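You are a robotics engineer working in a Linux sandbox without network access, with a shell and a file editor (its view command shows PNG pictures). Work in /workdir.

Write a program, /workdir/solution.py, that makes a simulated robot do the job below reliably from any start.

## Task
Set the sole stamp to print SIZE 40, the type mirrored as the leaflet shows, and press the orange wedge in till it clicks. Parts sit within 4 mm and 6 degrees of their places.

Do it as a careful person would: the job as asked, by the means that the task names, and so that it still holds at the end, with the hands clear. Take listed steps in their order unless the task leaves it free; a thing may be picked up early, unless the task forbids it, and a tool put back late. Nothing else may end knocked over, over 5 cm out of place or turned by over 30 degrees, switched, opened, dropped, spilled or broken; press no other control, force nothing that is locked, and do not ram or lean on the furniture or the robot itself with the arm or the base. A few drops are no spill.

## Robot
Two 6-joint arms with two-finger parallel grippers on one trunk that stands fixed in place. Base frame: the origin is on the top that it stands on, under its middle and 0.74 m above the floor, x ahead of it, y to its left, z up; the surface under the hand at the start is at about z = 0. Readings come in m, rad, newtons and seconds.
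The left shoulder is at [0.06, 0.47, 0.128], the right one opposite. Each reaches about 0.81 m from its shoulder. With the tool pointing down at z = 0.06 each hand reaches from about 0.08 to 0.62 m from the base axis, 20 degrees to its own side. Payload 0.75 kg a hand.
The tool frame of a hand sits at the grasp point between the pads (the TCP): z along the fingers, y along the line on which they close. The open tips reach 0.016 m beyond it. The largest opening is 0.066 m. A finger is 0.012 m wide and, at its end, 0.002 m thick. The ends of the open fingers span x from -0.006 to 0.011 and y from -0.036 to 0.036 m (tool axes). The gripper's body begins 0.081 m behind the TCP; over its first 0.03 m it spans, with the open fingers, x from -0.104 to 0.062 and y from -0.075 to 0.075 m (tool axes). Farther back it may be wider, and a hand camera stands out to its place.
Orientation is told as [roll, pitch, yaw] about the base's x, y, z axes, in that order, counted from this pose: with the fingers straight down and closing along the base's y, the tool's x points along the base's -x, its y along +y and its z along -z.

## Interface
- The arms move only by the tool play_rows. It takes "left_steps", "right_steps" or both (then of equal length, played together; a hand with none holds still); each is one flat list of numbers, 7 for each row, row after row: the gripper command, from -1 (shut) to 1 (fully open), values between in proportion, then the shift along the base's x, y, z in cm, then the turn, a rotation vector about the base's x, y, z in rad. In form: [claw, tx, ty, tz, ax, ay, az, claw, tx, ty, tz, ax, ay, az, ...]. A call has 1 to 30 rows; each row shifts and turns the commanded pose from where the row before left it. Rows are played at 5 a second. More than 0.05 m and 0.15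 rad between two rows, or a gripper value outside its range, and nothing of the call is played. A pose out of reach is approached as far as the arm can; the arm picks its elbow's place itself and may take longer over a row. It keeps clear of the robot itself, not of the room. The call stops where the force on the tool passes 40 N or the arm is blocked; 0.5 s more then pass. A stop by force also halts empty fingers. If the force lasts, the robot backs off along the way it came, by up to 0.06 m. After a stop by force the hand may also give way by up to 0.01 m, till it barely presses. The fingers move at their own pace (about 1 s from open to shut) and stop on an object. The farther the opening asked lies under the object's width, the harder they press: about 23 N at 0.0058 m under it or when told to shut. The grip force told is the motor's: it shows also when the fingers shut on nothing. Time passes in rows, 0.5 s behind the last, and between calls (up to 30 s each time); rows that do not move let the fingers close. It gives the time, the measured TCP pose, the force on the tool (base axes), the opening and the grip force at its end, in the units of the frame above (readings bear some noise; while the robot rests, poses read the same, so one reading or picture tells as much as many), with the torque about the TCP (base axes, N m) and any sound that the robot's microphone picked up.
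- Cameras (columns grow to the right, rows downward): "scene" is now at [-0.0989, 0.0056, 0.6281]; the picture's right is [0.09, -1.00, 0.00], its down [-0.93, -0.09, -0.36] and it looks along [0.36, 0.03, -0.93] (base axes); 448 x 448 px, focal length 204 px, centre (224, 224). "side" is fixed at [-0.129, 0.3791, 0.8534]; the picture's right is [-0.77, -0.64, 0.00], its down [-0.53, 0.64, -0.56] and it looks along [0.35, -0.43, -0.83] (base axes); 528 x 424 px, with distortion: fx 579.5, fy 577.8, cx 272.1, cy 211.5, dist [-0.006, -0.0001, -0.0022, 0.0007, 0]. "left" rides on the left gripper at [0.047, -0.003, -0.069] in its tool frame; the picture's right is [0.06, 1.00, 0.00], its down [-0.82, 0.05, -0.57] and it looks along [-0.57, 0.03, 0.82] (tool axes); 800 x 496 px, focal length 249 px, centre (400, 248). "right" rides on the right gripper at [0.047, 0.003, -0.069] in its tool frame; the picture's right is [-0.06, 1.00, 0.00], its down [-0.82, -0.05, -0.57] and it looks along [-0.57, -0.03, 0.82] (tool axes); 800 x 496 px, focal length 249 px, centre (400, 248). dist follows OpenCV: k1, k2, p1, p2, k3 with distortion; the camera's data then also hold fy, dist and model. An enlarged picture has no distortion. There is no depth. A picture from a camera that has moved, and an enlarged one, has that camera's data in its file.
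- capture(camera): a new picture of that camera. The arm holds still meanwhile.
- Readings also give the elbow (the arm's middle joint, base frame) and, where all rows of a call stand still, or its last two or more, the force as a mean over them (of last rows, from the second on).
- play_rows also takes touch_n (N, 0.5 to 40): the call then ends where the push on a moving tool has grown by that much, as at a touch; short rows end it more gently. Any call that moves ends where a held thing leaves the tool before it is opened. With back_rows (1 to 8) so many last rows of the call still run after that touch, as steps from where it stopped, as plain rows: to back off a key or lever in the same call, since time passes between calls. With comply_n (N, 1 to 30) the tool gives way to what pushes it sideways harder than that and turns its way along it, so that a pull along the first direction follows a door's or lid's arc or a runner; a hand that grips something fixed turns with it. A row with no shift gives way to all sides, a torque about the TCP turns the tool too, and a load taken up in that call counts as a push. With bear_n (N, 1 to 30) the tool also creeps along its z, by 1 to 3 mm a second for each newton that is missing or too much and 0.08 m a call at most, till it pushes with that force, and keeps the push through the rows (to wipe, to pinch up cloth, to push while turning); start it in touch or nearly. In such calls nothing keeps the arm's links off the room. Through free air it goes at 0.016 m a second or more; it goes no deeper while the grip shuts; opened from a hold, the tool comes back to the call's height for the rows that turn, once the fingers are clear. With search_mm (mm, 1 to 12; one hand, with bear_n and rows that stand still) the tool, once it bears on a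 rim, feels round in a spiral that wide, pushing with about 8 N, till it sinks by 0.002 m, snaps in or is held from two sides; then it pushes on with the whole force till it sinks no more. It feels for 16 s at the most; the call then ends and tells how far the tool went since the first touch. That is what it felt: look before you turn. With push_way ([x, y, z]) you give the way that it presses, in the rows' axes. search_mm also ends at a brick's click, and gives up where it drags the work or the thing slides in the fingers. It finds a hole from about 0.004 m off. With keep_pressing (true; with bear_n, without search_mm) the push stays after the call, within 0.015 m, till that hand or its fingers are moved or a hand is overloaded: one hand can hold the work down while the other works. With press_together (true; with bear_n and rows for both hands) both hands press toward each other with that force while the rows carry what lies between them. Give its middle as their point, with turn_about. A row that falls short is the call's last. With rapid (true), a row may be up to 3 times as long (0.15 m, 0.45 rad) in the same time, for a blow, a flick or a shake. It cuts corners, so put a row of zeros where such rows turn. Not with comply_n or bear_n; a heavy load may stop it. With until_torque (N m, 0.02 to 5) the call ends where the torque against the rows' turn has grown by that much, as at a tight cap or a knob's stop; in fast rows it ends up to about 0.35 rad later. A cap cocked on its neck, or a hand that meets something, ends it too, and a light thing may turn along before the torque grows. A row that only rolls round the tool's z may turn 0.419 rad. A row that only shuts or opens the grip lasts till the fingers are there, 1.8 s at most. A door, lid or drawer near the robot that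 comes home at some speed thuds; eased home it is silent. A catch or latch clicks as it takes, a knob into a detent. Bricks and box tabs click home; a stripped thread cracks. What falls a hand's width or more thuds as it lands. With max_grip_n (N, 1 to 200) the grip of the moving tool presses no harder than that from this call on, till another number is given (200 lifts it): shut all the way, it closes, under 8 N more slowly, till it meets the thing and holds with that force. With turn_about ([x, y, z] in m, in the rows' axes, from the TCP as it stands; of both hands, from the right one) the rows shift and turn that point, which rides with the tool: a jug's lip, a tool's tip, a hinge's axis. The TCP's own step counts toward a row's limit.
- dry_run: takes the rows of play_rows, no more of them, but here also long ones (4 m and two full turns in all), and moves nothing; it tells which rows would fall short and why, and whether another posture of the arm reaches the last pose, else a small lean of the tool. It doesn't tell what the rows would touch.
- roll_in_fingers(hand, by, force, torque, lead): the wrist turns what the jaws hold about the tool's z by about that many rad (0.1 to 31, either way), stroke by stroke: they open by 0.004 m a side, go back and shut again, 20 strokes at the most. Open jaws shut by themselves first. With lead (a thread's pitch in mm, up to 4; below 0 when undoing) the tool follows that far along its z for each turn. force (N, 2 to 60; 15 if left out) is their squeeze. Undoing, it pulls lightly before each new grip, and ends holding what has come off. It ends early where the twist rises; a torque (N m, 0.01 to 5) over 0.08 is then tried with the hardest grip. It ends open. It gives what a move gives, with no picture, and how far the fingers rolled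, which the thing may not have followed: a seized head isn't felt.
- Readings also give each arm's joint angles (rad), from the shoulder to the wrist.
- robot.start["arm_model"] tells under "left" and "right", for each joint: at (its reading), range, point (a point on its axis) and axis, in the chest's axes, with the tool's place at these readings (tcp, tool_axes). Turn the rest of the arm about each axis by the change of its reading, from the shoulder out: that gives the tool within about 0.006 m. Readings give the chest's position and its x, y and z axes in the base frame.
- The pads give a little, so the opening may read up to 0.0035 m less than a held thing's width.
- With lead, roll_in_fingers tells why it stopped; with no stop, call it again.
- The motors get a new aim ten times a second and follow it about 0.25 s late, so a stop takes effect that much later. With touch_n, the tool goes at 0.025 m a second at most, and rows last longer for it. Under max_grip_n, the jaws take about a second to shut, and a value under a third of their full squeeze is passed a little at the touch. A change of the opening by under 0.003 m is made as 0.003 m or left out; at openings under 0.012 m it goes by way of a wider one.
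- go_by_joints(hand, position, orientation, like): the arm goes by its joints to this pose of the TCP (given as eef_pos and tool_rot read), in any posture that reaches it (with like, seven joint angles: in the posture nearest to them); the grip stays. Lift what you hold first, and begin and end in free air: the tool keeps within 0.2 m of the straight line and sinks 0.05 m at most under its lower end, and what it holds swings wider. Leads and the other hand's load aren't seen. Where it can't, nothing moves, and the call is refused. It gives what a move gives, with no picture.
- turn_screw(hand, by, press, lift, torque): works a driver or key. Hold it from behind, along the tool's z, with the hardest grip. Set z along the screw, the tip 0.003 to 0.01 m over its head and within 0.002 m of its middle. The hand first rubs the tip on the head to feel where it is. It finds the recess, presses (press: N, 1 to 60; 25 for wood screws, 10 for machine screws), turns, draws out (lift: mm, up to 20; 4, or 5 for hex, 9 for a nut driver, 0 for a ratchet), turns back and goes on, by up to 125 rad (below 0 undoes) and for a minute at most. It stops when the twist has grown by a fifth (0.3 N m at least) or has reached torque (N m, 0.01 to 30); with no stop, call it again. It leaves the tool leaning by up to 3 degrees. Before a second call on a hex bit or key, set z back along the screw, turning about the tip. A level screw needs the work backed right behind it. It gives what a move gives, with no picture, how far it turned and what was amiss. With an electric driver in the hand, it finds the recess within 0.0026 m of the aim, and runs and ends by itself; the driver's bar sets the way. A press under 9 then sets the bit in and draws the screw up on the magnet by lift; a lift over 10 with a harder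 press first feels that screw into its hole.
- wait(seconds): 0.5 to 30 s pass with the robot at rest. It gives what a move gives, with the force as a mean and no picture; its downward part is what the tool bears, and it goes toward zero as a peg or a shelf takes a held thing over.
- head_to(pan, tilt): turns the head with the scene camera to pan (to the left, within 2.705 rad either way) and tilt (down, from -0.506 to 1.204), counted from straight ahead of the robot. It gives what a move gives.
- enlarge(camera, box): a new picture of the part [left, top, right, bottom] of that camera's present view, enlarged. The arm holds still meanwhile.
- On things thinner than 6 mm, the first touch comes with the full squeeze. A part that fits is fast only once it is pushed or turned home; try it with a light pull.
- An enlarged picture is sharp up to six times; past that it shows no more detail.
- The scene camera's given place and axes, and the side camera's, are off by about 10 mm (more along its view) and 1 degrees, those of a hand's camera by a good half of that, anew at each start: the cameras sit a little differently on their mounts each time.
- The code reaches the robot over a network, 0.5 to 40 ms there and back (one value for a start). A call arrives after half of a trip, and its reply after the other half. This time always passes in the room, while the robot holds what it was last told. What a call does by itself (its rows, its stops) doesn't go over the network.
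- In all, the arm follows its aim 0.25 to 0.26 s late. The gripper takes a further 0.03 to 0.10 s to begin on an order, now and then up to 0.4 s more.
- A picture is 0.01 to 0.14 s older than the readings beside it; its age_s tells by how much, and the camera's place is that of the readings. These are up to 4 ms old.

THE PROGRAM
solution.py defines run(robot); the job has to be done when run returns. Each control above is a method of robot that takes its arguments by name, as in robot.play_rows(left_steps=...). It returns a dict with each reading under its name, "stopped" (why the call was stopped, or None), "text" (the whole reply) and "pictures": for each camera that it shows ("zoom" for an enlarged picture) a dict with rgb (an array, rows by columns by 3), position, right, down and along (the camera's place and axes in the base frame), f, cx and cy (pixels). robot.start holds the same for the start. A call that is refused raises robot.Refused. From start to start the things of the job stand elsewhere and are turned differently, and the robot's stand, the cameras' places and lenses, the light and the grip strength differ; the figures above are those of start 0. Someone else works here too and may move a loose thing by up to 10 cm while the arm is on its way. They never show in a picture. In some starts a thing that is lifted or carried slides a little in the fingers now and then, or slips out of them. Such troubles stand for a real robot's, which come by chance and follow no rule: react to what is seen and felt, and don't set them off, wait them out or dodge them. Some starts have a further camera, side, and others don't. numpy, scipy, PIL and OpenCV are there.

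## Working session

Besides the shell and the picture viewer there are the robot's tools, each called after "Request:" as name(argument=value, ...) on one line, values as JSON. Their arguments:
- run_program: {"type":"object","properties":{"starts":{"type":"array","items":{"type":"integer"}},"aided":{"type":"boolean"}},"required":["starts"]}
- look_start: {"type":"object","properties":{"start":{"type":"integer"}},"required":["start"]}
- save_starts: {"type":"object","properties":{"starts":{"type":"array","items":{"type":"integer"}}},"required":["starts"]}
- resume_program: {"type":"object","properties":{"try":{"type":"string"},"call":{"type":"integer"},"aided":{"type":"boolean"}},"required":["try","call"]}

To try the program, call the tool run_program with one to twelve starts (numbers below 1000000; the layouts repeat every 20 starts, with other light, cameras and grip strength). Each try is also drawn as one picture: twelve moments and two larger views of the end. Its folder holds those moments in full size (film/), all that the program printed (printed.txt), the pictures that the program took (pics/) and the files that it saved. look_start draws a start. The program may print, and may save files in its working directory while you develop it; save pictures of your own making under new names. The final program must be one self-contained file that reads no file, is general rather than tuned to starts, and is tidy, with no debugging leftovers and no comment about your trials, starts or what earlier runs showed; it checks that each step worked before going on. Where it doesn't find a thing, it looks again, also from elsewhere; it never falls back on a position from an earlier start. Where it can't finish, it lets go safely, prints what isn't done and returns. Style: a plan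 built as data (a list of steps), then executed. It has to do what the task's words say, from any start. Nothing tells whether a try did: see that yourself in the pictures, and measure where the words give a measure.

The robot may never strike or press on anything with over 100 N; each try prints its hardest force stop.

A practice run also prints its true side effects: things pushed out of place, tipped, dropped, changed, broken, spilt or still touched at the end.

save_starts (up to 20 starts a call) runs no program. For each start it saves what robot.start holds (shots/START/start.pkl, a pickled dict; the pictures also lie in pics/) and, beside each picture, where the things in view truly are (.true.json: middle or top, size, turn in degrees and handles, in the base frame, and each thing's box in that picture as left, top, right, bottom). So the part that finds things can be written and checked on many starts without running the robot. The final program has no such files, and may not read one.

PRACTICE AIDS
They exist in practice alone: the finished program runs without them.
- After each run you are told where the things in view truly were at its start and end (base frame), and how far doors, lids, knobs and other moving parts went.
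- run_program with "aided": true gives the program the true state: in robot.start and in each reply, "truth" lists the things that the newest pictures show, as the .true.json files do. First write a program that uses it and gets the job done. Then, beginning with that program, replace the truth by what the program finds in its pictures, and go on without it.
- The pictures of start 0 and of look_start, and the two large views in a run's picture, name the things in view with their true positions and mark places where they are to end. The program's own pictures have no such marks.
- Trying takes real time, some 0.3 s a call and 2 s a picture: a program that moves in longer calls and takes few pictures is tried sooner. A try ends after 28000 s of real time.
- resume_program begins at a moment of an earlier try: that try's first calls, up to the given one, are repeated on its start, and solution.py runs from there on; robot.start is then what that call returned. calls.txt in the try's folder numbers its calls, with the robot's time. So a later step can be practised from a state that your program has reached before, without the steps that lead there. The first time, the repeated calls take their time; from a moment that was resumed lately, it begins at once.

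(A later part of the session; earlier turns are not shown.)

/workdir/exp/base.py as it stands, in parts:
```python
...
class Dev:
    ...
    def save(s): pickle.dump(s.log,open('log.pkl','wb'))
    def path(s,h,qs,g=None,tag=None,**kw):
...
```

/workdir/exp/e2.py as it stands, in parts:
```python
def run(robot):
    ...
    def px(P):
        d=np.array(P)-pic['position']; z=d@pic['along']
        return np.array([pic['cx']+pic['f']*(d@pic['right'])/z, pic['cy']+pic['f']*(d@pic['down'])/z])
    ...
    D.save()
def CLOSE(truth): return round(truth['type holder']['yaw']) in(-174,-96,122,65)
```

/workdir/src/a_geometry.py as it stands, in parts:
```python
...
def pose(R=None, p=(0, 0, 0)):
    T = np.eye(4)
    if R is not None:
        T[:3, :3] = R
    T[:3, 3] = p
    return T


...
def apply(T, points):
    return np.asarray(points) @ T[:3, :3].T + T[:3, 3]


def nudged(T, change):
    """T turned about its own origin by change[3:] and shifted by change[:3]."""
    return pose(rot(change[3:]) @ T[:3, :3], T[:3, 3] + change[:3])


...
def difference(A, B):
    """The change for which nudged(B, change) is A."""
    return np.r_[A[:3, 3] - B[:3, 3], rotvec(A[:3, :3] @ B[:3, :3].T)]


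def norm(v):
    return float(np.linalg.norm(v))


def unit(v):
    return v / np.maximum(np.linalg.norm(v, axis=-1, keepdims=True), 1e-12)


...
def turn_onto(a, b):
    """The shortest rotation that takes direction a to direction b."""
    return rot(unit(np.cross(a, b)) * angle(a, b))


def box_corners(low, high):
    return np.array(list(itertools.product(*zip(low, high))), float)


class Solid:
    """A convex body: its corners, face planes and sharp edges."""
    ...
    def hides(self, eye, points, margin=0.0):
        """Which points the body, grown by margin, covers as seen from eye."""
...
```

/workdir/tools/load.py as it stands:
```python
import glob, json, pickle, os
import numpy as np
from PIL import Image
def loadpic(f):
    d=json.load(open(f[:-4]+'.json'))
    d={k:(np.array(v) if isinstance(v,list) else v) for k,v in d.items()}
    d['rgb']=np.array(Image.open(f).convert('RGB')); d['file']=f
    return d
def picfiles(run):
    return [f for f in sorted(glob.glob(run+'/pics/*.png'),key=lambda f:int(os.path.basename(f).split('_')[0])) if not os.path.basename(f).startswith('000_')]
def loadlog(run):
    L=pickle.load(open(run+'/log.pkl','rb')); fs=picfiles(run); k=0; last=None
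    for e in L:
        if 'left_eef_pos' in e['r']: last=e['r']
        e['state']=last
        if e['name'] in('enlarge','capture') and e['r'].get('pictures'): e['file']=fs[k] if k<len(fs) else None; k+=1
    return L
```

View /tmp/a.png

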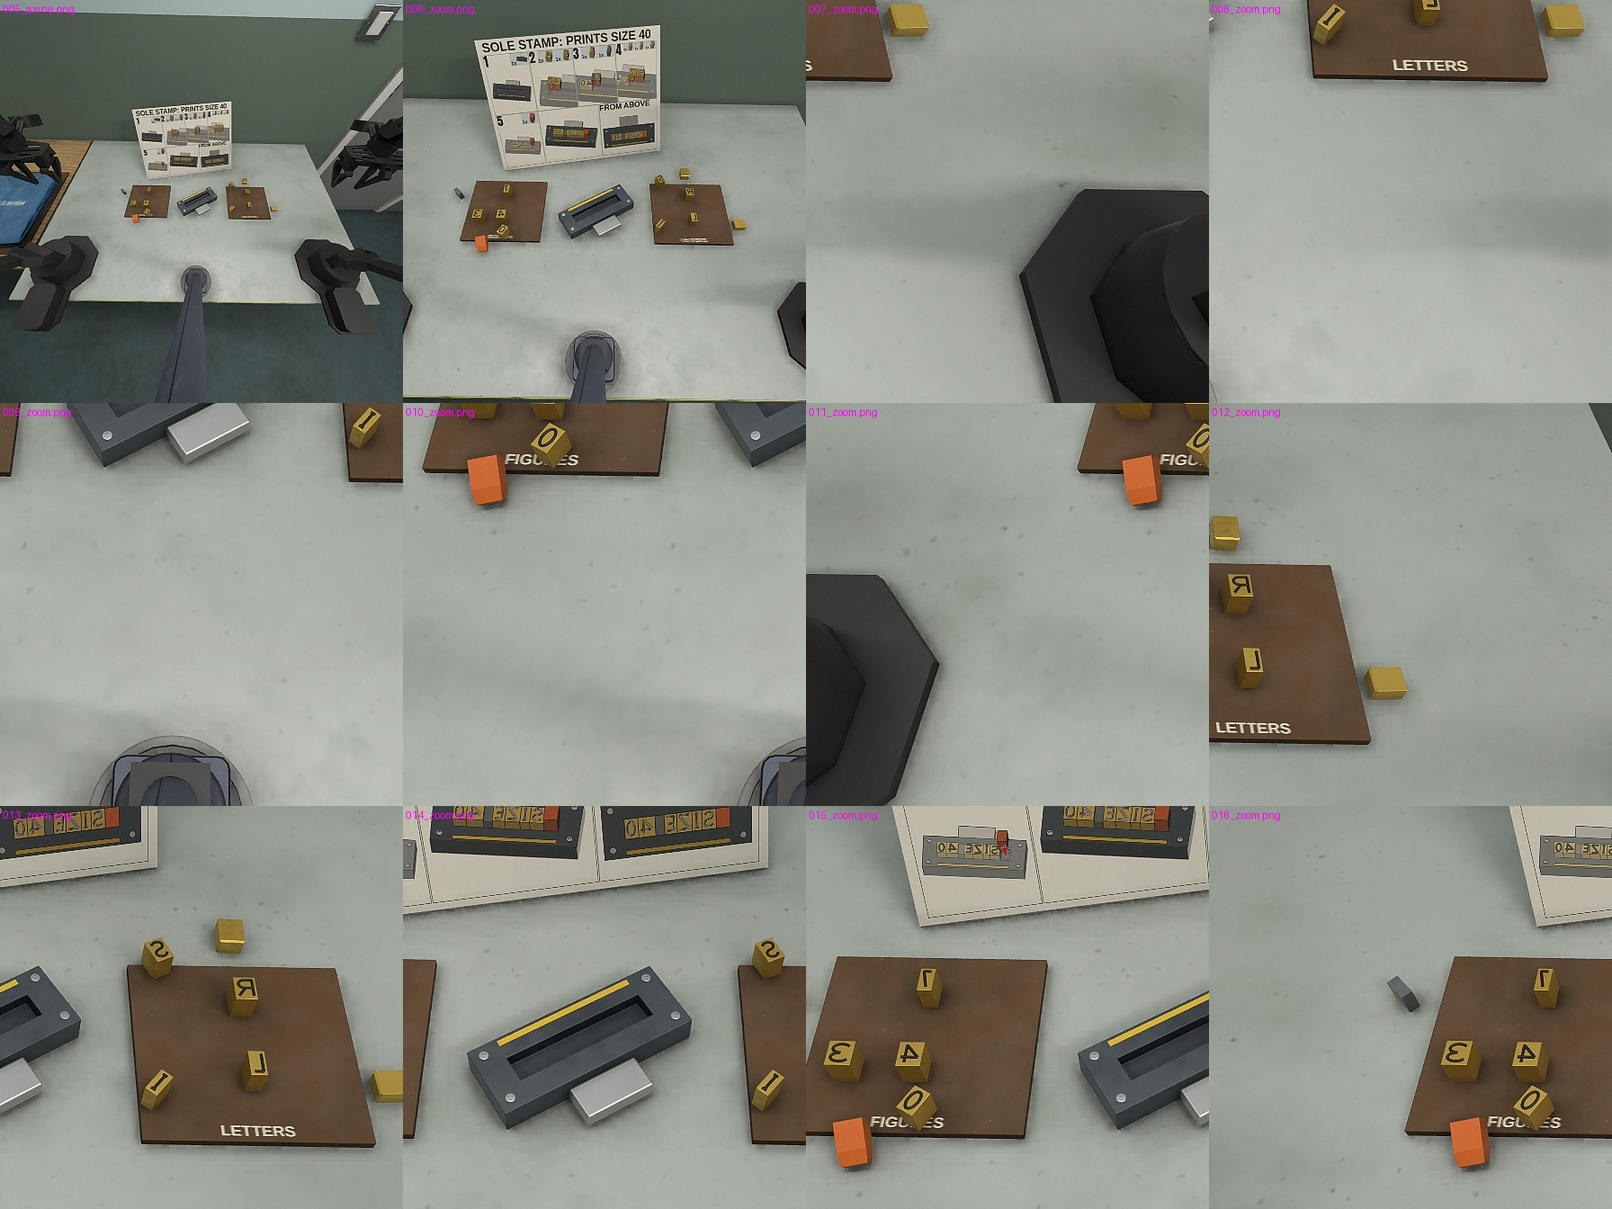

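View /tmp/b.png

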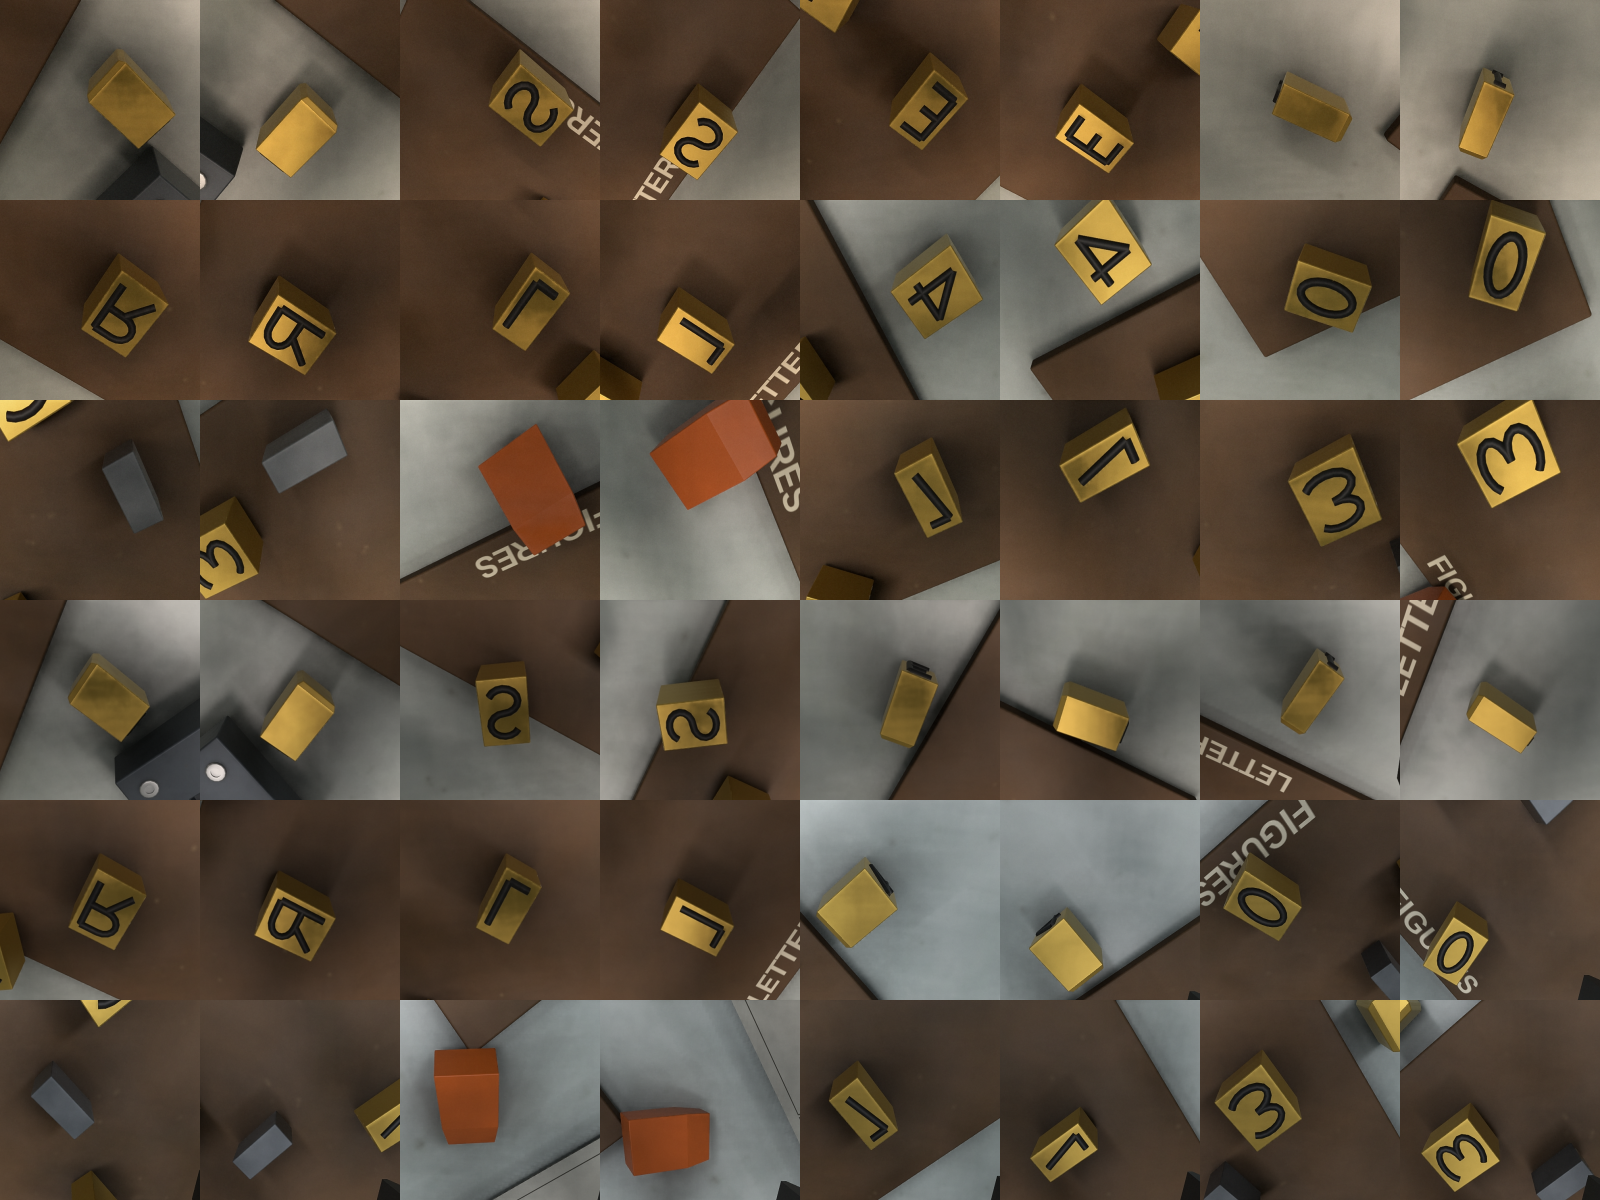

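```bash
cd /workdir; cat > src/c_edges.py <<'EOF'


# ---------------------------------------------------------------- fitting models to pictures

def camera_pose(picture):
    axes = np.column_stack([picture["right"], picture["down"], picture["along"]])
    return pose(Rotation.from_matrix(axes).as_matrix(), picture["position"])


class Shot:
    """A picture with its pinhole camera, and the bodies that may cover parts of it."""

    def __init__(self, picture, camera=None, covers=()):
        self.camera = camera_pose(picture) if camera is None else camera
        self.covers = list(covers)
        self.f = float(picture["f"])
        self.centre = np.array([picture["cx"], picture["cy"]], float) - 0.5
        self.rgb = cv2.GaussianBlur(np.asarray(picture["rgb"], np.float32), (0, 0), 0.7)
        self.log = np.log(self.rgb + 8)
        self.size = np.array(self.rgb.shape[1::-1])

    @property
    def eye(self):
        return self.camera[:3, 3]

    def project(self, points):
        local = (np.asarray(points) - self.eye) @ self.camera[:3, :3]
        return local[..., :2] / np.maximum(local[..., 2:], 1e-3) * self.f + self.centre

    def rays(self, pixels):
        flat = (np.asarray(pixels, float) - self.centre) / self.f
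        return np.concatenate([flat, np.ones_like(flat[..., :1])], axis=-1) @ self.camera[:3, :3].T

    def on_level(self, pixels, height):
        rays = self.rays(pixels)
        return self.eye + rays * (height - self.eye[2]) / np.minimum(rays[..., 2:], -1e-3)

    def scale_at(self, point):
        """Pixels to a metre at that point."""
        return self.f / max((point - self.eye) @ self.camera[:3, 2], 1e-3)

    def inside(self, pixels, border=3):
        return np.all((pixels > border) & (pixels < self.size - 1 - border), axis=-1)

    def shows(self, points, others=()):
        seen = self.inside(self.project(points))
        for solid, T, margin in self.covers + list(others):
            back = inv(T)
            seen &= ~solid.hides(apply(back, self.eye), apply(back, points), margin)
        return seen


def sample(image, pixels):
    """Values of an image at a two-dimensional array of pixels."""
    return cv2.remap(image, pixels.astype(np.float32), None, cv2.INTER_LINEAR,
                     borderMode=cv2.BORDER_REPLICATE)


class Outline:
    """Points along those edges of a model that a shot shows.

    A model's lines(eye) lists (start, end, outward, cue); the cue weighs the log colour
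    channels to a value that falls outward across the edge, or is None if any step will do.
    """

    def __init__(self, shot, model, T, others=(), count=260):
        lines = model.lines(apply(inv(T), shot.eye))
        ends = np.array([line[:2] for line in lines])
        lengths = np.linalg.norm(np.diff(shot.project(apply(T, ends)), axis=1)[:, 0], axis=1)
        lengths = np.minimum(lengths, 900)
        numbers = np.maximum((lengths / max(lengths.sum() / count, 2.0)).astype(int), lengths > 5)
        line = np.repeat(np.arange(len(lines)), numbers)
        along = np.concatenate([(np.arange(n) + 1) / (n + 1) for n in numbers])
        points = ends[line, 0] + (ends[line, 1] - ends[line, 0]) * along[:, None]
        self.expected = len(points)
        keep = shot.shows(apply(T, points), others) if len(points) else np.zeros(0, bool)
        self.line, self.points = line[keep], points[keep]
        self.tangents = unit(ends[:, 1] - ends[:, 0])[self.line]
        self.outward = np.array([item[2] for item in lines], float)[self.line]
        self.cues = np.array([(0, 0, 0) if item[3] is None else item[3] for item in lines],
                             np.float32)[self.line]
        self.shot = shot

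    def pixels(self, T):
        """The points in the picture, and the outward normals of their edges."""
        def place(points):
            return self.shot.project(apply(T, points))
        at = place(self.points)
        way = unit(place(self.points + 1e-4 * self.tangents) - at)
        normals = np.column_stack([-way[:, 1], way[:, 0]])
        flip = np.sum(normals * (place(self.points + 1e-4 * self.outward) - at), axis=1) < 0
        return at, np.where(flip[:, None], -normals, normals)

    def strength(self, steps):
        """From 0 to 1: how well colour steps (points, any, 3) agree with the cues."""
        cued = -np.einsum("nsc,nc->ns", steps, self.cues)
        value = np.where(self.cues.any(axis=1)[:, None], cued, np.linalg.norm(steps, axis=2))
        return np.maximum(value, 0) / (np.maximum(value, 0) + 0.12)

    def trace(self, T, reach):
        """Where each point's edge lies in the picture, within reach pixels of the model's."""
        at, normals = self.pixels(T)
        offsets = np.arange(-int(reach) - 3, int(reach) + 4, dtype=float)
        grid = at[:, None] + normals[:, None] * offsets[None, :, None]
        sideways = np.column_stack([normals[:, 1], -normals[:, 0]])[:, None]
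        spread = 2.0 if np.ptp(at, axis=0).max() > 90 else 1.0
        profile = sum(sample(self.shot.rgb, grid + k * spread * sideways) for k in (-1, 0, 1)) / 3
        slope = profile[:, 2:] - profile[:, :-2]
        logs = np.log(profile + 8)
        strength = self.strength(logs[:, 2:] - logs[:, :-2])
        sharp = np.linalg.norm(slope, axis=2)
        peak = (sharp[:, 1:-1] >= sharp[:, 2:]) & (sharp[:, 1:-1] > sharp[:, :-2])
        strength = np.maximum.reduce([strength[:, 1:-1], strength[:, 2:], strength[:, :-2]]) * peak
        offsets = offsets[2:-2]
        best = np.argmax(strength ** 2 * np.exp(-(offsets / reach) ** 2), axis=1)
        rows = np.arange(len(at))
        before, top, after = (sharp[rows, best + k] for k in range(3))
        fine = np.clip(0.5 * (before - after) / np.minimum(before - 2 * top + after, -1e-6), -1, 1)
        return at + normals * (offsets[best] + fine)[:, None], normals, strength[rows, best]


@dataclass
class Fit:
    T: np.ndarray
    support: float = 0.0
    seen: float = 0.0
    stretch: float = 1.0
    spread: np.ndarray = field(default_factory=lambda: np.ones(6))


def stiffness(shift, turn):
    """The weights of a prior with these spreads (each one value or three, in base axes)."""
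    return np.diag(1 / np.r_[np.broadcast_to(shift, 3), np.broadcast_to(turn, 3)])


def stretched(T, factor):
    return T @ np.diag([factor, 1, 1, 1])


def refine(shot, model, T, prior, reaches=(6, 4, 3, 2, 2), others=(), stretchy=False, anchor=None):
    """Move a model from T on, held to anchor by the prior, till its edges lie on the picture's."""
    anchor = T if anchor is None else anchor
    factor = 1.0
    hold = np.zeros((7, 7))
    hold[:6, :6], hold[6, 6] = prior.T @ prior, 1 / (0.25 if stretchy else 1e-5) ** 2
    for reach in reaches:
        outline = Outline(shot, model, T, others)
        if len(outline.points) < 12:
            return Fit(T)
        targets, normals, strength = outline.trace(stretched(T, factor), reach)
        trust = np.clip((strength - 0.2) / 0.4, 0, 1) / np.sqrt(np.bincount(outline.line)[outline.line])
        for _ in range(3):
            points = apply(stretched(T, factor), outline.points)
            local = (points - shot.eye) @ shot.camera[:3, :3]
            miss = np.sum((shot.project(points) - targets) * normals, axis=1)
            inward = -np.sum(normals * local[:, :2], axis=1) / local[:, 2]
            pull = np.column_stack([normals, inward]) * shot.f / local[:, 2:] @ shot.camera[:3, :3].T
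            J = np.column_stack([pull, np.cross(points - T[:3, 3], pull),
                                 pull @ T[:3, 0] * outline.points[:, 0]])
            weight = trust / (1 + (miss / (0.3 * reach)) ** 2) ** 2 / 0.5 ** 2
            normal = J.T @ (J * weight[:, None]) + hold
            away = np.r_[difference(T, anchor), factor - 1]
            step = -np.linalg.solve(normal, J.T @ (weight * miss) + hold @ away)
            T, factor = nudged(T, step[:6]), factor + step[6]
    miss = np.sum((outline.pixels(stretched(T, factor))[0] - targets) * normals, axis=1)
    tolerance = max(0.7, 0.12 * MM * shot.scale_at(T[:3, 3]))
    found = np.clip((strength - 0.15) / 0.25, 0, 1) * np.exp(-0.5 * (miss / tolerance) ** 2)
    return Fit(T, float(found.mean()), len(found) / outline.expected, factor,
               np.sqrt(np.diag(np.linalg.inv(normal)))[:6])


def sweep(shot, model, T, radius, turn, zoom, others=(), keep=3):
    """The poses near T, up to radius aside, at which a model's edges meet most colour steps."""
    outline = Outline(shot, model, T, others, count=130)
    if len(outline.points) < 12:
        return []
    at, normals = outline.pixels(T)
    span = radius * shot.scale_at(T[:3, 3])
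    extent = np.ptp(at, axis=0).max() / 2
    cell = max(1.5, span / 16, extent / 70)
    blurred = cv2.GaussianBlur(shot.log, (0, 0), 0.6 * cell)
    ticks = np.arange(-np.ceil(span / cell), np.ceil(span / cell) + 1) * cell
    shifts = np.stack(np.meshgrid(ticks, ticks), axis=-1).reshape(-1, 2)
    middle = apply(T, outline.points.mean(axis=0))
    sight = middle - shot.eye

    def steps_of(limit):
        n = min(int(limit * extent / (2 * cell) + 0.5), 2)
        return np.linspace(-limit, limit, 2 * n + 1) if n else [0.0]

    found = []
    for spin, farther in itertools.product(steps_of(turn), steps_of(zoom)):
        moved = pose(rot(unit(sight) * spin), middle + sight * farther) @ pose(p=-middle) @ T
        at, normals = outline.pixels(moved)
        grid = at[:, None] + shifts[None]
        step = cell * normals[:, None]
        strength = outline.strength(sample(blurred, grid + step) - sample(blurred, grid - step))
        score = (strength ** 2).mean(axis=0).reshape(len(ticks), -1).astype(np.float32)
        peaks = np.flatnonzero(score == cv2.dilate(score, np.ones((3, 3))))
        found += [(score.flat[k], shifts[k], moved) for k in peaks]
    chosen = []
    for _, shift, moved in sorted(found, key=lambda item: -item[0]):
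        if all(norm(shift - other) > 2.5 * cell for other, _ in chosen):
            chosen.append((shift, moved))
            if len(chosen) == keep:
                break
    centre = shot.project(middle)
    return [(pose(turn_onto(sight, shot.rays(centre + shift)), shot.eye) @ pose(p=-shot.eye) @ moved, cell)
            for shift, moved in chosen]


def locate(shot, model, T, prior, radius, turn=3 * DEG, zoom=0.04, others=(), keep=3):
    """The best fit of a model that is expected within radius of T."""
    best = Fit(T)
    for start, cell in sweep(shot, model, T, radius, turn, zoom, others, keep):
        wide = max(3.0 * cell, 5)
        fit = refine(shot, model, start, prior, (wide, wide, 0.6 * wide, 0.3 * wide + 1.5, 2.5, 2),
                     others, anchor=T)
        if fit.support > best.support:
            best = fit
        if best.support > 0.8:
            break
    return best
EOF
cat > src/b_models.py <<'EOF'


# ---------------------------------------------------------------- the things of the job

DARK, LIGHT = np.full(3, -0.5), np.full(3, 0.5)
BRASS, ORANGE, BROWN = np.array([-1, 2, -1]), np.array([1.2, -1.2, 0]), np.array([0.8, 0, -0.8])


def rectangle(low, high, height, cue=None):
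    """The four edges of a level rectangle, as lines of a model."""
    (x0, y0), (x1, y1) = low, high
    corners = np.array([(x0, y0, height), (x1, y0, height), (x1, y1, height), (x0, y1, height)])
    return [(corners[k], corners[(k + 1) % 4], way, cue) for k, way in enumerate((-Y, X, Y, -X))]


class Body(Solid):
    """A convex thing of one colour."""

    def __init__(self, points, cue):
        super().__init__(points)
        self.cue = cue
        self.low, self.high = self.corners.min(axis=0), self.corners.max(axis=0)

    def lines(self, eye):
        middles = self.edges.mean(axis=1)
        normals = self.planes[self.edge_faces, :3]
        facing = np.einsum("efc,ec->ef", normals, unit(eye - middles))
        lines = []
        for ends, middle, pair, (one, other) in zip(self.edges, middles, normals, facing):
            if one * other <= 0:
                lines.append((*ends, pair.sum(axis=0), self.cue))
            elif min(one, other) > 0.12 and pair[0] @ pair[1] < 0.5:
                lines.append((*ends, middle, None))
        return lines


def tapered(width, depth, height, taper, inset, cue):
    """A block about its middle, whose foot narrows by inset (x, y) over the length taper; in mm."""
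    half = np.array([width, depth, height]) / 2
    block = box_corners(-half + taper * Z, half)
    foot = box_corners(-half + (*inset, 0), half * (1, 1, -1) - (*inset, 0))
    return Body(np.vstack([block, foot]) * MM, cue)


class Holder:
    """The origin lies in the middle of the slot's mouth; the row runs along x and reads upright to y."""

    height = 26 * MM
    slot = np.array([60.7, 11.75, 13.0]) * MM
    strip = np.array([(-60, -29), (60, -24)]) * MM
    body = Body(box_corners((-85, -32, -26), (85, 32, 0)) * MM, DARK)
    tab = Solid(box_corners((-30, 32, -22), (30, 62, -8)) * MM)
    screws = [Solid(box_corners((x - 4.5, y - 4.5, 0), (x + 4.5, y + 4.5, 2)) * MM)
              for x in (-76, 76) for y in (-22.5, 22.5)]

    def lines(self, eye):
        lines = [line for line in self.body.lines(eye)
                 if not (eye[1] > 0 and max(line[0][2], line[1][2]) < -0.01 and min(line[0][1], line[1][1]) > 0)]
        lines += rectangle(*self.strip, 0.5 * MM, 0.5 * BRASS)
        for start, end, way, _ in rectangle(-self.slot[:2], self.slot[:2], 0):
            lines.append((start, end, way, DARK if unit(eye - start) @ way < -0.05 else None))
        return lines


HOLDER = Holder()
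EOF
cat > tools/dev.py <<'EOF'
import sys,glob; sys.path.insert(0,'/workdir/tools')
from load import *
for _f in sorted(glob.glob('/workdir/src/*.py')): exec(compile(open(_f).read(),_f,'exec'))
np.set_printoptions(precision=2,suppress=True,linewidth=200)
def draw(shot,items,im=None,k=1):
    if im is None: im=cv2.resize(np.clip(shot.rgb,0,255).astype('u1'),None,fx=k,fy=k,interpolation=cv2.INTER_CUBIC)
    for model,T,*c in items:
        for l in model.lines(apply(np.linalg.inv(T),shot.eye)):
            u=(shot.project(apply(T,np.array(l[:2])))+0.5)*k-0.5
            if np.abs(u).max()<1e5: cv2.line(im,*[tuple((x*16).astype(int).tolist()) for x in u],c[0] if c else (255,0,0),1,cv2.LINE_AA,4)
    return im
def grid(ims,cols,out='/tmp/a.png',size=None):
    if size: ims=[cv2.resize(i,size,interpolation=cv2.INTER_AREA) for i in ims]
    h=max(i.shape[0] for i in ims); w=max(i.shape[1] for i in ims); W=np.zeros((h*((len(ims)+cols-1)//cols),w*cols,3),'u1')
    for k,i in enumerate(ims): W[(k//cols)*h:(k//cols)*h+i.shape[0],(k%cols)*w:(k%cols)*w+i.shape[1]]=i
    Image.fromarray(W).save(out)
def label(im,t):
    im=np.ascontiguousarray(im); cv2.putText(im,t,(2,12),cv2.FONT_HERSHEY_SIMPLEX,0.42,(255,0,255),1,cv2.LINE_AA); return im
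def true_holder(truth):
    th=[t for t in truth if t['name']=='type holder'][0]; Rh=rot(Z*th['yaw']*DEG)
    return pose(Rh,np.array(th['centre'])*[1,1,0]+Rh@[0,-0.015,0.026])
EOF
cat > /tmp/a.py <<'EOF'
exec(open('/workdir/tools/dev.py').read())
import time
for run in sys.argv[1:]:
    L=loadlog(run); Th=true_holder(L[0]['r']['truth']); res=[]; t0=time.time()
    for e in L:
        if e['tag'] and(e['tag']=='holder' or e['tag'][0]=='stepholder'):
            s=Shot(loadpic(e['file'])); f=locate(s,HOLDER,Th,stiffness(0.02,0.07),0.025)
            C=Th@inv(f.T)@s.camera; d=difference(C,s.camera)
            if e['tag']=='holder': print(e['n'],e['kw']['camera'],round(f.support,2),round(f.seen,2),d[:3]*1000,d[3:]/DEG,f.spread*[1e3,1e3,1e3,57,57,57])
            res.append(dict(n=e['n'],C=C,read=s.camera,q=f.support,file=e['file'],tag=e['tag'],Th=Th,spread=f.spread))
    pickle.dump(res,open(run+'/hfit.pkl','wb')); print((time.time()-t0)/len(res))
EOF
python3 /tmp/a.py runs/005_start0 runs/005_start5
```

```text
15 right 0.93 0.89 [-7.16  2.88 10.1 ] [0.92 1.34 1.26] [0.14 0.05 0.12 0.39 0.24 0.05]
17 right 0.85 0.68 [-6.6  -4.42 10.8 ] [1.83 0.62 0.99] [0.21 0.12 0.22 0.3  0.47 0.17]
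19 right 0.97 0.45 [-11.45  -1.9    8.05] [0.51 0.27 0.97] [0.26 0.24 0.76 0.49 0.53 0.19]
21 right 0.98 0.64 [-7.41 -3.32 10.21] [0.84 0.31 1.58] [0.18 0.19 0.9  0.8  0.66 0.18]
23 right 0.98 0.74 [-9.82 -7.27  3.64] [-0.33  1.03  1.39] [0.54 0.18 0.64 0.58 0.48 0.15]
25 right 0.98 0.9 [-5.25 -6.42  6.38] [0.45 0.44 1.55] [0.18 0.14 0.51 0.58 0.55 0.19]
27 right 0.84 0.76 [ -3.64 -10.09   3.49] [ 0.62 -0.02  0.74] [0.24 0.18 0.41 0.39 0.45 0.24]
29 right 0.96 0.97 [ 4.1  -6.18  5.79] [0.99 1.14 1.79] [0.17 0.07 0.15 0.35 0.29 0.1 ]
31 right 0.98 1.0 [ 3.95 -3.87  5.83] [0.55 1.27 1.91] [0.15 0.08 0.19 0.36 0.29 0.09]
33 right 0.86 1.0 [ 5.94 -7.43  3.92] [2.67 0.75 1.63] [0.16 0.09 0.23 0.32 0.34 0.11]
35 right 0.98 0.93 [5.73 2.14 5.43] [0.54 1.14 1.91] [0.18 0.07 0.23 0.54 0.39 0.1 ]
37 right 0.95 0.72 [7.31 5.02 3.32] [0.64 1.95 2.21] [0.21 0.1  0.89 1.18 0.81 0.14]
39 right 0.9 0.64 [10.74  5.76  1.75] [2.37 1.94 1.42] [0.47 0.11 0.55 0.52 0.47 0.14]
41 right 0.95 0.49 [6.11 9.04 3.53] [1.26 2.45 1.76] [0.26 0.12 0.81 0.83 0.78 0.15]
232 left 0.87 0.59 [ 7.56  3.4  -4.3 ] [ 1.75  0.66 -2.55] [0.36 0.13 0.73 0.71 0.64 0.15]
234 left 0.93 0.65 [ 8.72  3.35 -6.1 ] [ 1.37  1.07 -2.75] [0.54 0.1  0.47 0.69 0.55 0.11]
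236 left 0.84 0.85 [11.13  5.53 -0.11] [ 2.35  0.03 -1.34] [0.17 0.07 0.27 0.64 0.44 0.1 ]
238 left 0.82 0.54 [13.87  5.99 -1.65] [ 2.08  1.04 -1.94] [0.22 0.08 0.62 0.66 0.5  0.1 ]
240 left 0.95 1.0 [12.11  4.3  -1.71] [ 3.13  0.29 -2.11] [0.17 0.06 0.18 0.21 0.33 0.06]
242 left 0.93 1.0 [11.85  7.64 -1.85] [ 2.53  0.34 -2.11] [0.16 0.05 0.15 0.41 0.28 0.06]
244 left 0.81 0.92 [12.41  7.52 -3.56] [ 2.88  0.05 -2.25] [0.13 0.1  0.19 0.2  0.26 0.11]
246 left 0.95 0.77 [ 9.05 12.45 -3.4 ] [ 1.64  0.31 -2.06] [0.19 0.06 0.26 0.82 0.48 0.08]
248 left 0.94 0.5 [ 6.41 12.37 -4.98] [ 1.71 -0.06 -2.01] [0.25 0.11 0.63 0.96 0.66 0.13]
250 left 0.95 0.73 [ 4.8  13.69 -4.35] [ 0.62  0.98 -2.41] [0.12 0.08 0.53 1.42 0.73 0.09]
252 left 0.96 0.73 [ 2.36 11.31 -4.18] [ 1.64  0.22 -2.29] [0.25 0.07 0.42 0.86 0.5  0.09]
254 left 0.92 0.5 [ 1.88 10.68 -6.86] [ 1.6   0.32 -2.34] [0.22 0.09 0.69 0.95 0.64 0.13]
256 left 0.96 0.57 [ 3.19  9.78 -5.52] [ 2.15 -0.   -1.77] [0.25 0.07 0.46 0.65 0.45 0.09]
258 left 0.92 0.55 [-0.86  6.71 -6.42] [ 1.84 -0.01 -2.58] [0.14 0.05 0.52 0.61 0.4  0.06]
0.18580745082152517
15 right 0.89 0.67 [ 5.31 -0.24  0.12] [ 0.2   1.41 -1.69] [0.17 0.09 0.3  0.68 0.38 0.07]
17 right 0.86 0.56 [7.62 5.03 4.53] [-0.48  1.9  -1.85] [0.24 0.4  1.45 0.77 1.09 0.33]
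19 right 0.9 0.49 [4.87 4.68 1.95] [ 0.09  1.28 -1.88] [0.21 0.19 0.84 0.55 0.75 0.2 ]
21 right 0.95 0.84 [ 7.21  5.78 -0.97] [-0.01  2.16 -1.34] [0.1  0.08 0.38 0.98 0.67 0.07]
23 right 0.86 0.79 [3.35 3.14 1.54] [ 1.2   1.89 -1.16] [0.21 0.12 0.65 0.42 0.59 0.16]
25 right 0.8 0.85 [0.39 3.61 1.43] [ 1.69  1.73 -1.56] [0.12 0.12 0.21 0.28 0.32 0.12]
27 right 0.9 1.0 [-0.21  6.42  1.84] [ 0.94  1.97 -1.33] [0.16 0.1  0.19 0.39 0.33 0.1 ]
29 right 0.88 0.78 [-3.26  5.11  2.21] [ 1.3   1.92 -1.62] [0.16 0.08 0.15 0.28 0.26 0.14]
31 right 0.82 0.96 [-4.7   3.98  0.24] [ 0.94  1.8  -1.38] [0.13 0.08 0.14 0.4  0.26 0.07]
33 right 0.87 0.94 [-6.2   1.61 -0.95] [ 1.18  1.95 -1.32] [0.16 0.1  0.19 0.45 0.28 0.12]
35 right 0.92 0.85 [-3.95  2.49  0.35] [ 0.39  2.58 -1.04] [0.18 0.12 0.7  0.84 0.47 0.18]
37 right 0.9 0.61 [-3.71  0.7  -0.04] [ 0.21  2.7  -1.2 ] [0.3  0.34 1.17 0.92 0.69 0.28]
39 right 0.93 0.6 [-1.6  -3.77 -2.54] [ 0.77  2.93 -0.7 ] [0.41 0.24 0.63 0.88 0.76 0.14]
41 right 0.86 0.32 [-1.43 -3.22 -0.44] [ 0.07  2.74 -1.18] [0.25 0.18 1.05 0.88 0.82 0.21]
232 left 0.86 0.5 [ 2.6  -3.54 -2.84] [ 0.71 -2.27  1.11] [0.28 0.19 0.69 0.73 0.56 0.13]
234 left 0.97 0.58 [ 1.41 -2.06 -3.64] [ 0.92 -2.41  1.39] [0.37 0.22 0.44 0.61 0.47 0.11]
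236 left 0.82 0.84 [-0.79 -3.67  1.45] [-0.76 -3.2   0.47] [0.14 0.13 0.18 0.29 0.4  0.14]
238 left 0.95 0.23 [ 1.36 -1.11 -0.56] [-0.52 -2.84  0.67] [0.19 0.13 0.22 0.47 0.37 0.08]
240 left 0.97 0.94 [ 0.88  0.23 -1.49] [-0.14 -3.15  0.44] [0.11 0.07 0.21 0.56 0.34 0.06]
242 left 0.96 0.81 [ 2.18  1.62 -1.76] [-0.32 -2.96  0.29] [0.11 0.07 0.2  0.58 0.33 0.07]
244 left 0.95 0.69 [ 0.14  0.85 -2.38] [ 0.48 -2.93 -0.16] [0.44 0.27 0.39 0.31 0.36 0.11]
246 left 0.93 0.64 [-2.18  3.06 -5.09] [ 0.02 -3.61  0.87] [0.32 0.19 0.74 0.88 0.86 0.12]
248 left 0.97 0.52 [-2.08  2.71 -5.  ] [ 0.38 -3.27  0.56] [0.26 0.16 0.59 0.81 0.8  0.12]
250 left 0.96 0.77 [ 1.32  2.8  -7.28] [ 0.89 -1.78  1.22] [0.16 0.12 0.66 1.08 0.87 0.09]
252 left 0.89 0.82 [-2.36  2.51 -4.8 ] [ 0.64 -2.84  0.68] [0.17 0.13 0.27 0.62 0.59 0.08]
254 left 0.9 0.63 [-4.75  0.7  -5.58] [ 1.33 -3.05  0.26] [0.18 0.11 0.36 0.44 0.7  0.07]
256 left 0.94 0.94 [-3.06 -0.51 -3.05] [ 0.5  -2.78  0.03] [0.12 0.09 0.15 0.27 0.32 0.07]
258 left 0.91 0.67 [-4.72 -0.81 -4.28] [ 1.46 -2.76 -0.19] [0.14 0.08 0.13 0.55 0.27 0.05]
0.20194364221472488
```

```bash
cd /workdir; ls; ls src exp tools runs; wc -l src/* exp/* tools/*
```

```text
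exp
layouts.txt
pics
runs
shots
solution.py
src
start0
tools
exp:
base.py
e1.py
e2.py

runs:
002_start0
003_start0
004_start0
005_start0
005_start5
006_start0
006_start1
006_start11
006_start4

src:
a_geometry.py
b_models.py
c_edges.py

tools:
dev.py
load.py
mont.py
  116 src/a_geometry.py
   65 src/b_models.py
  223 src/c_edges.py
   70 exp/base.py
   32 exp/e1.py
   26 exp/e2.py
   21 tools/dev.py
   17 tools/load.py
   13 tools/mont.py
  583 total
```

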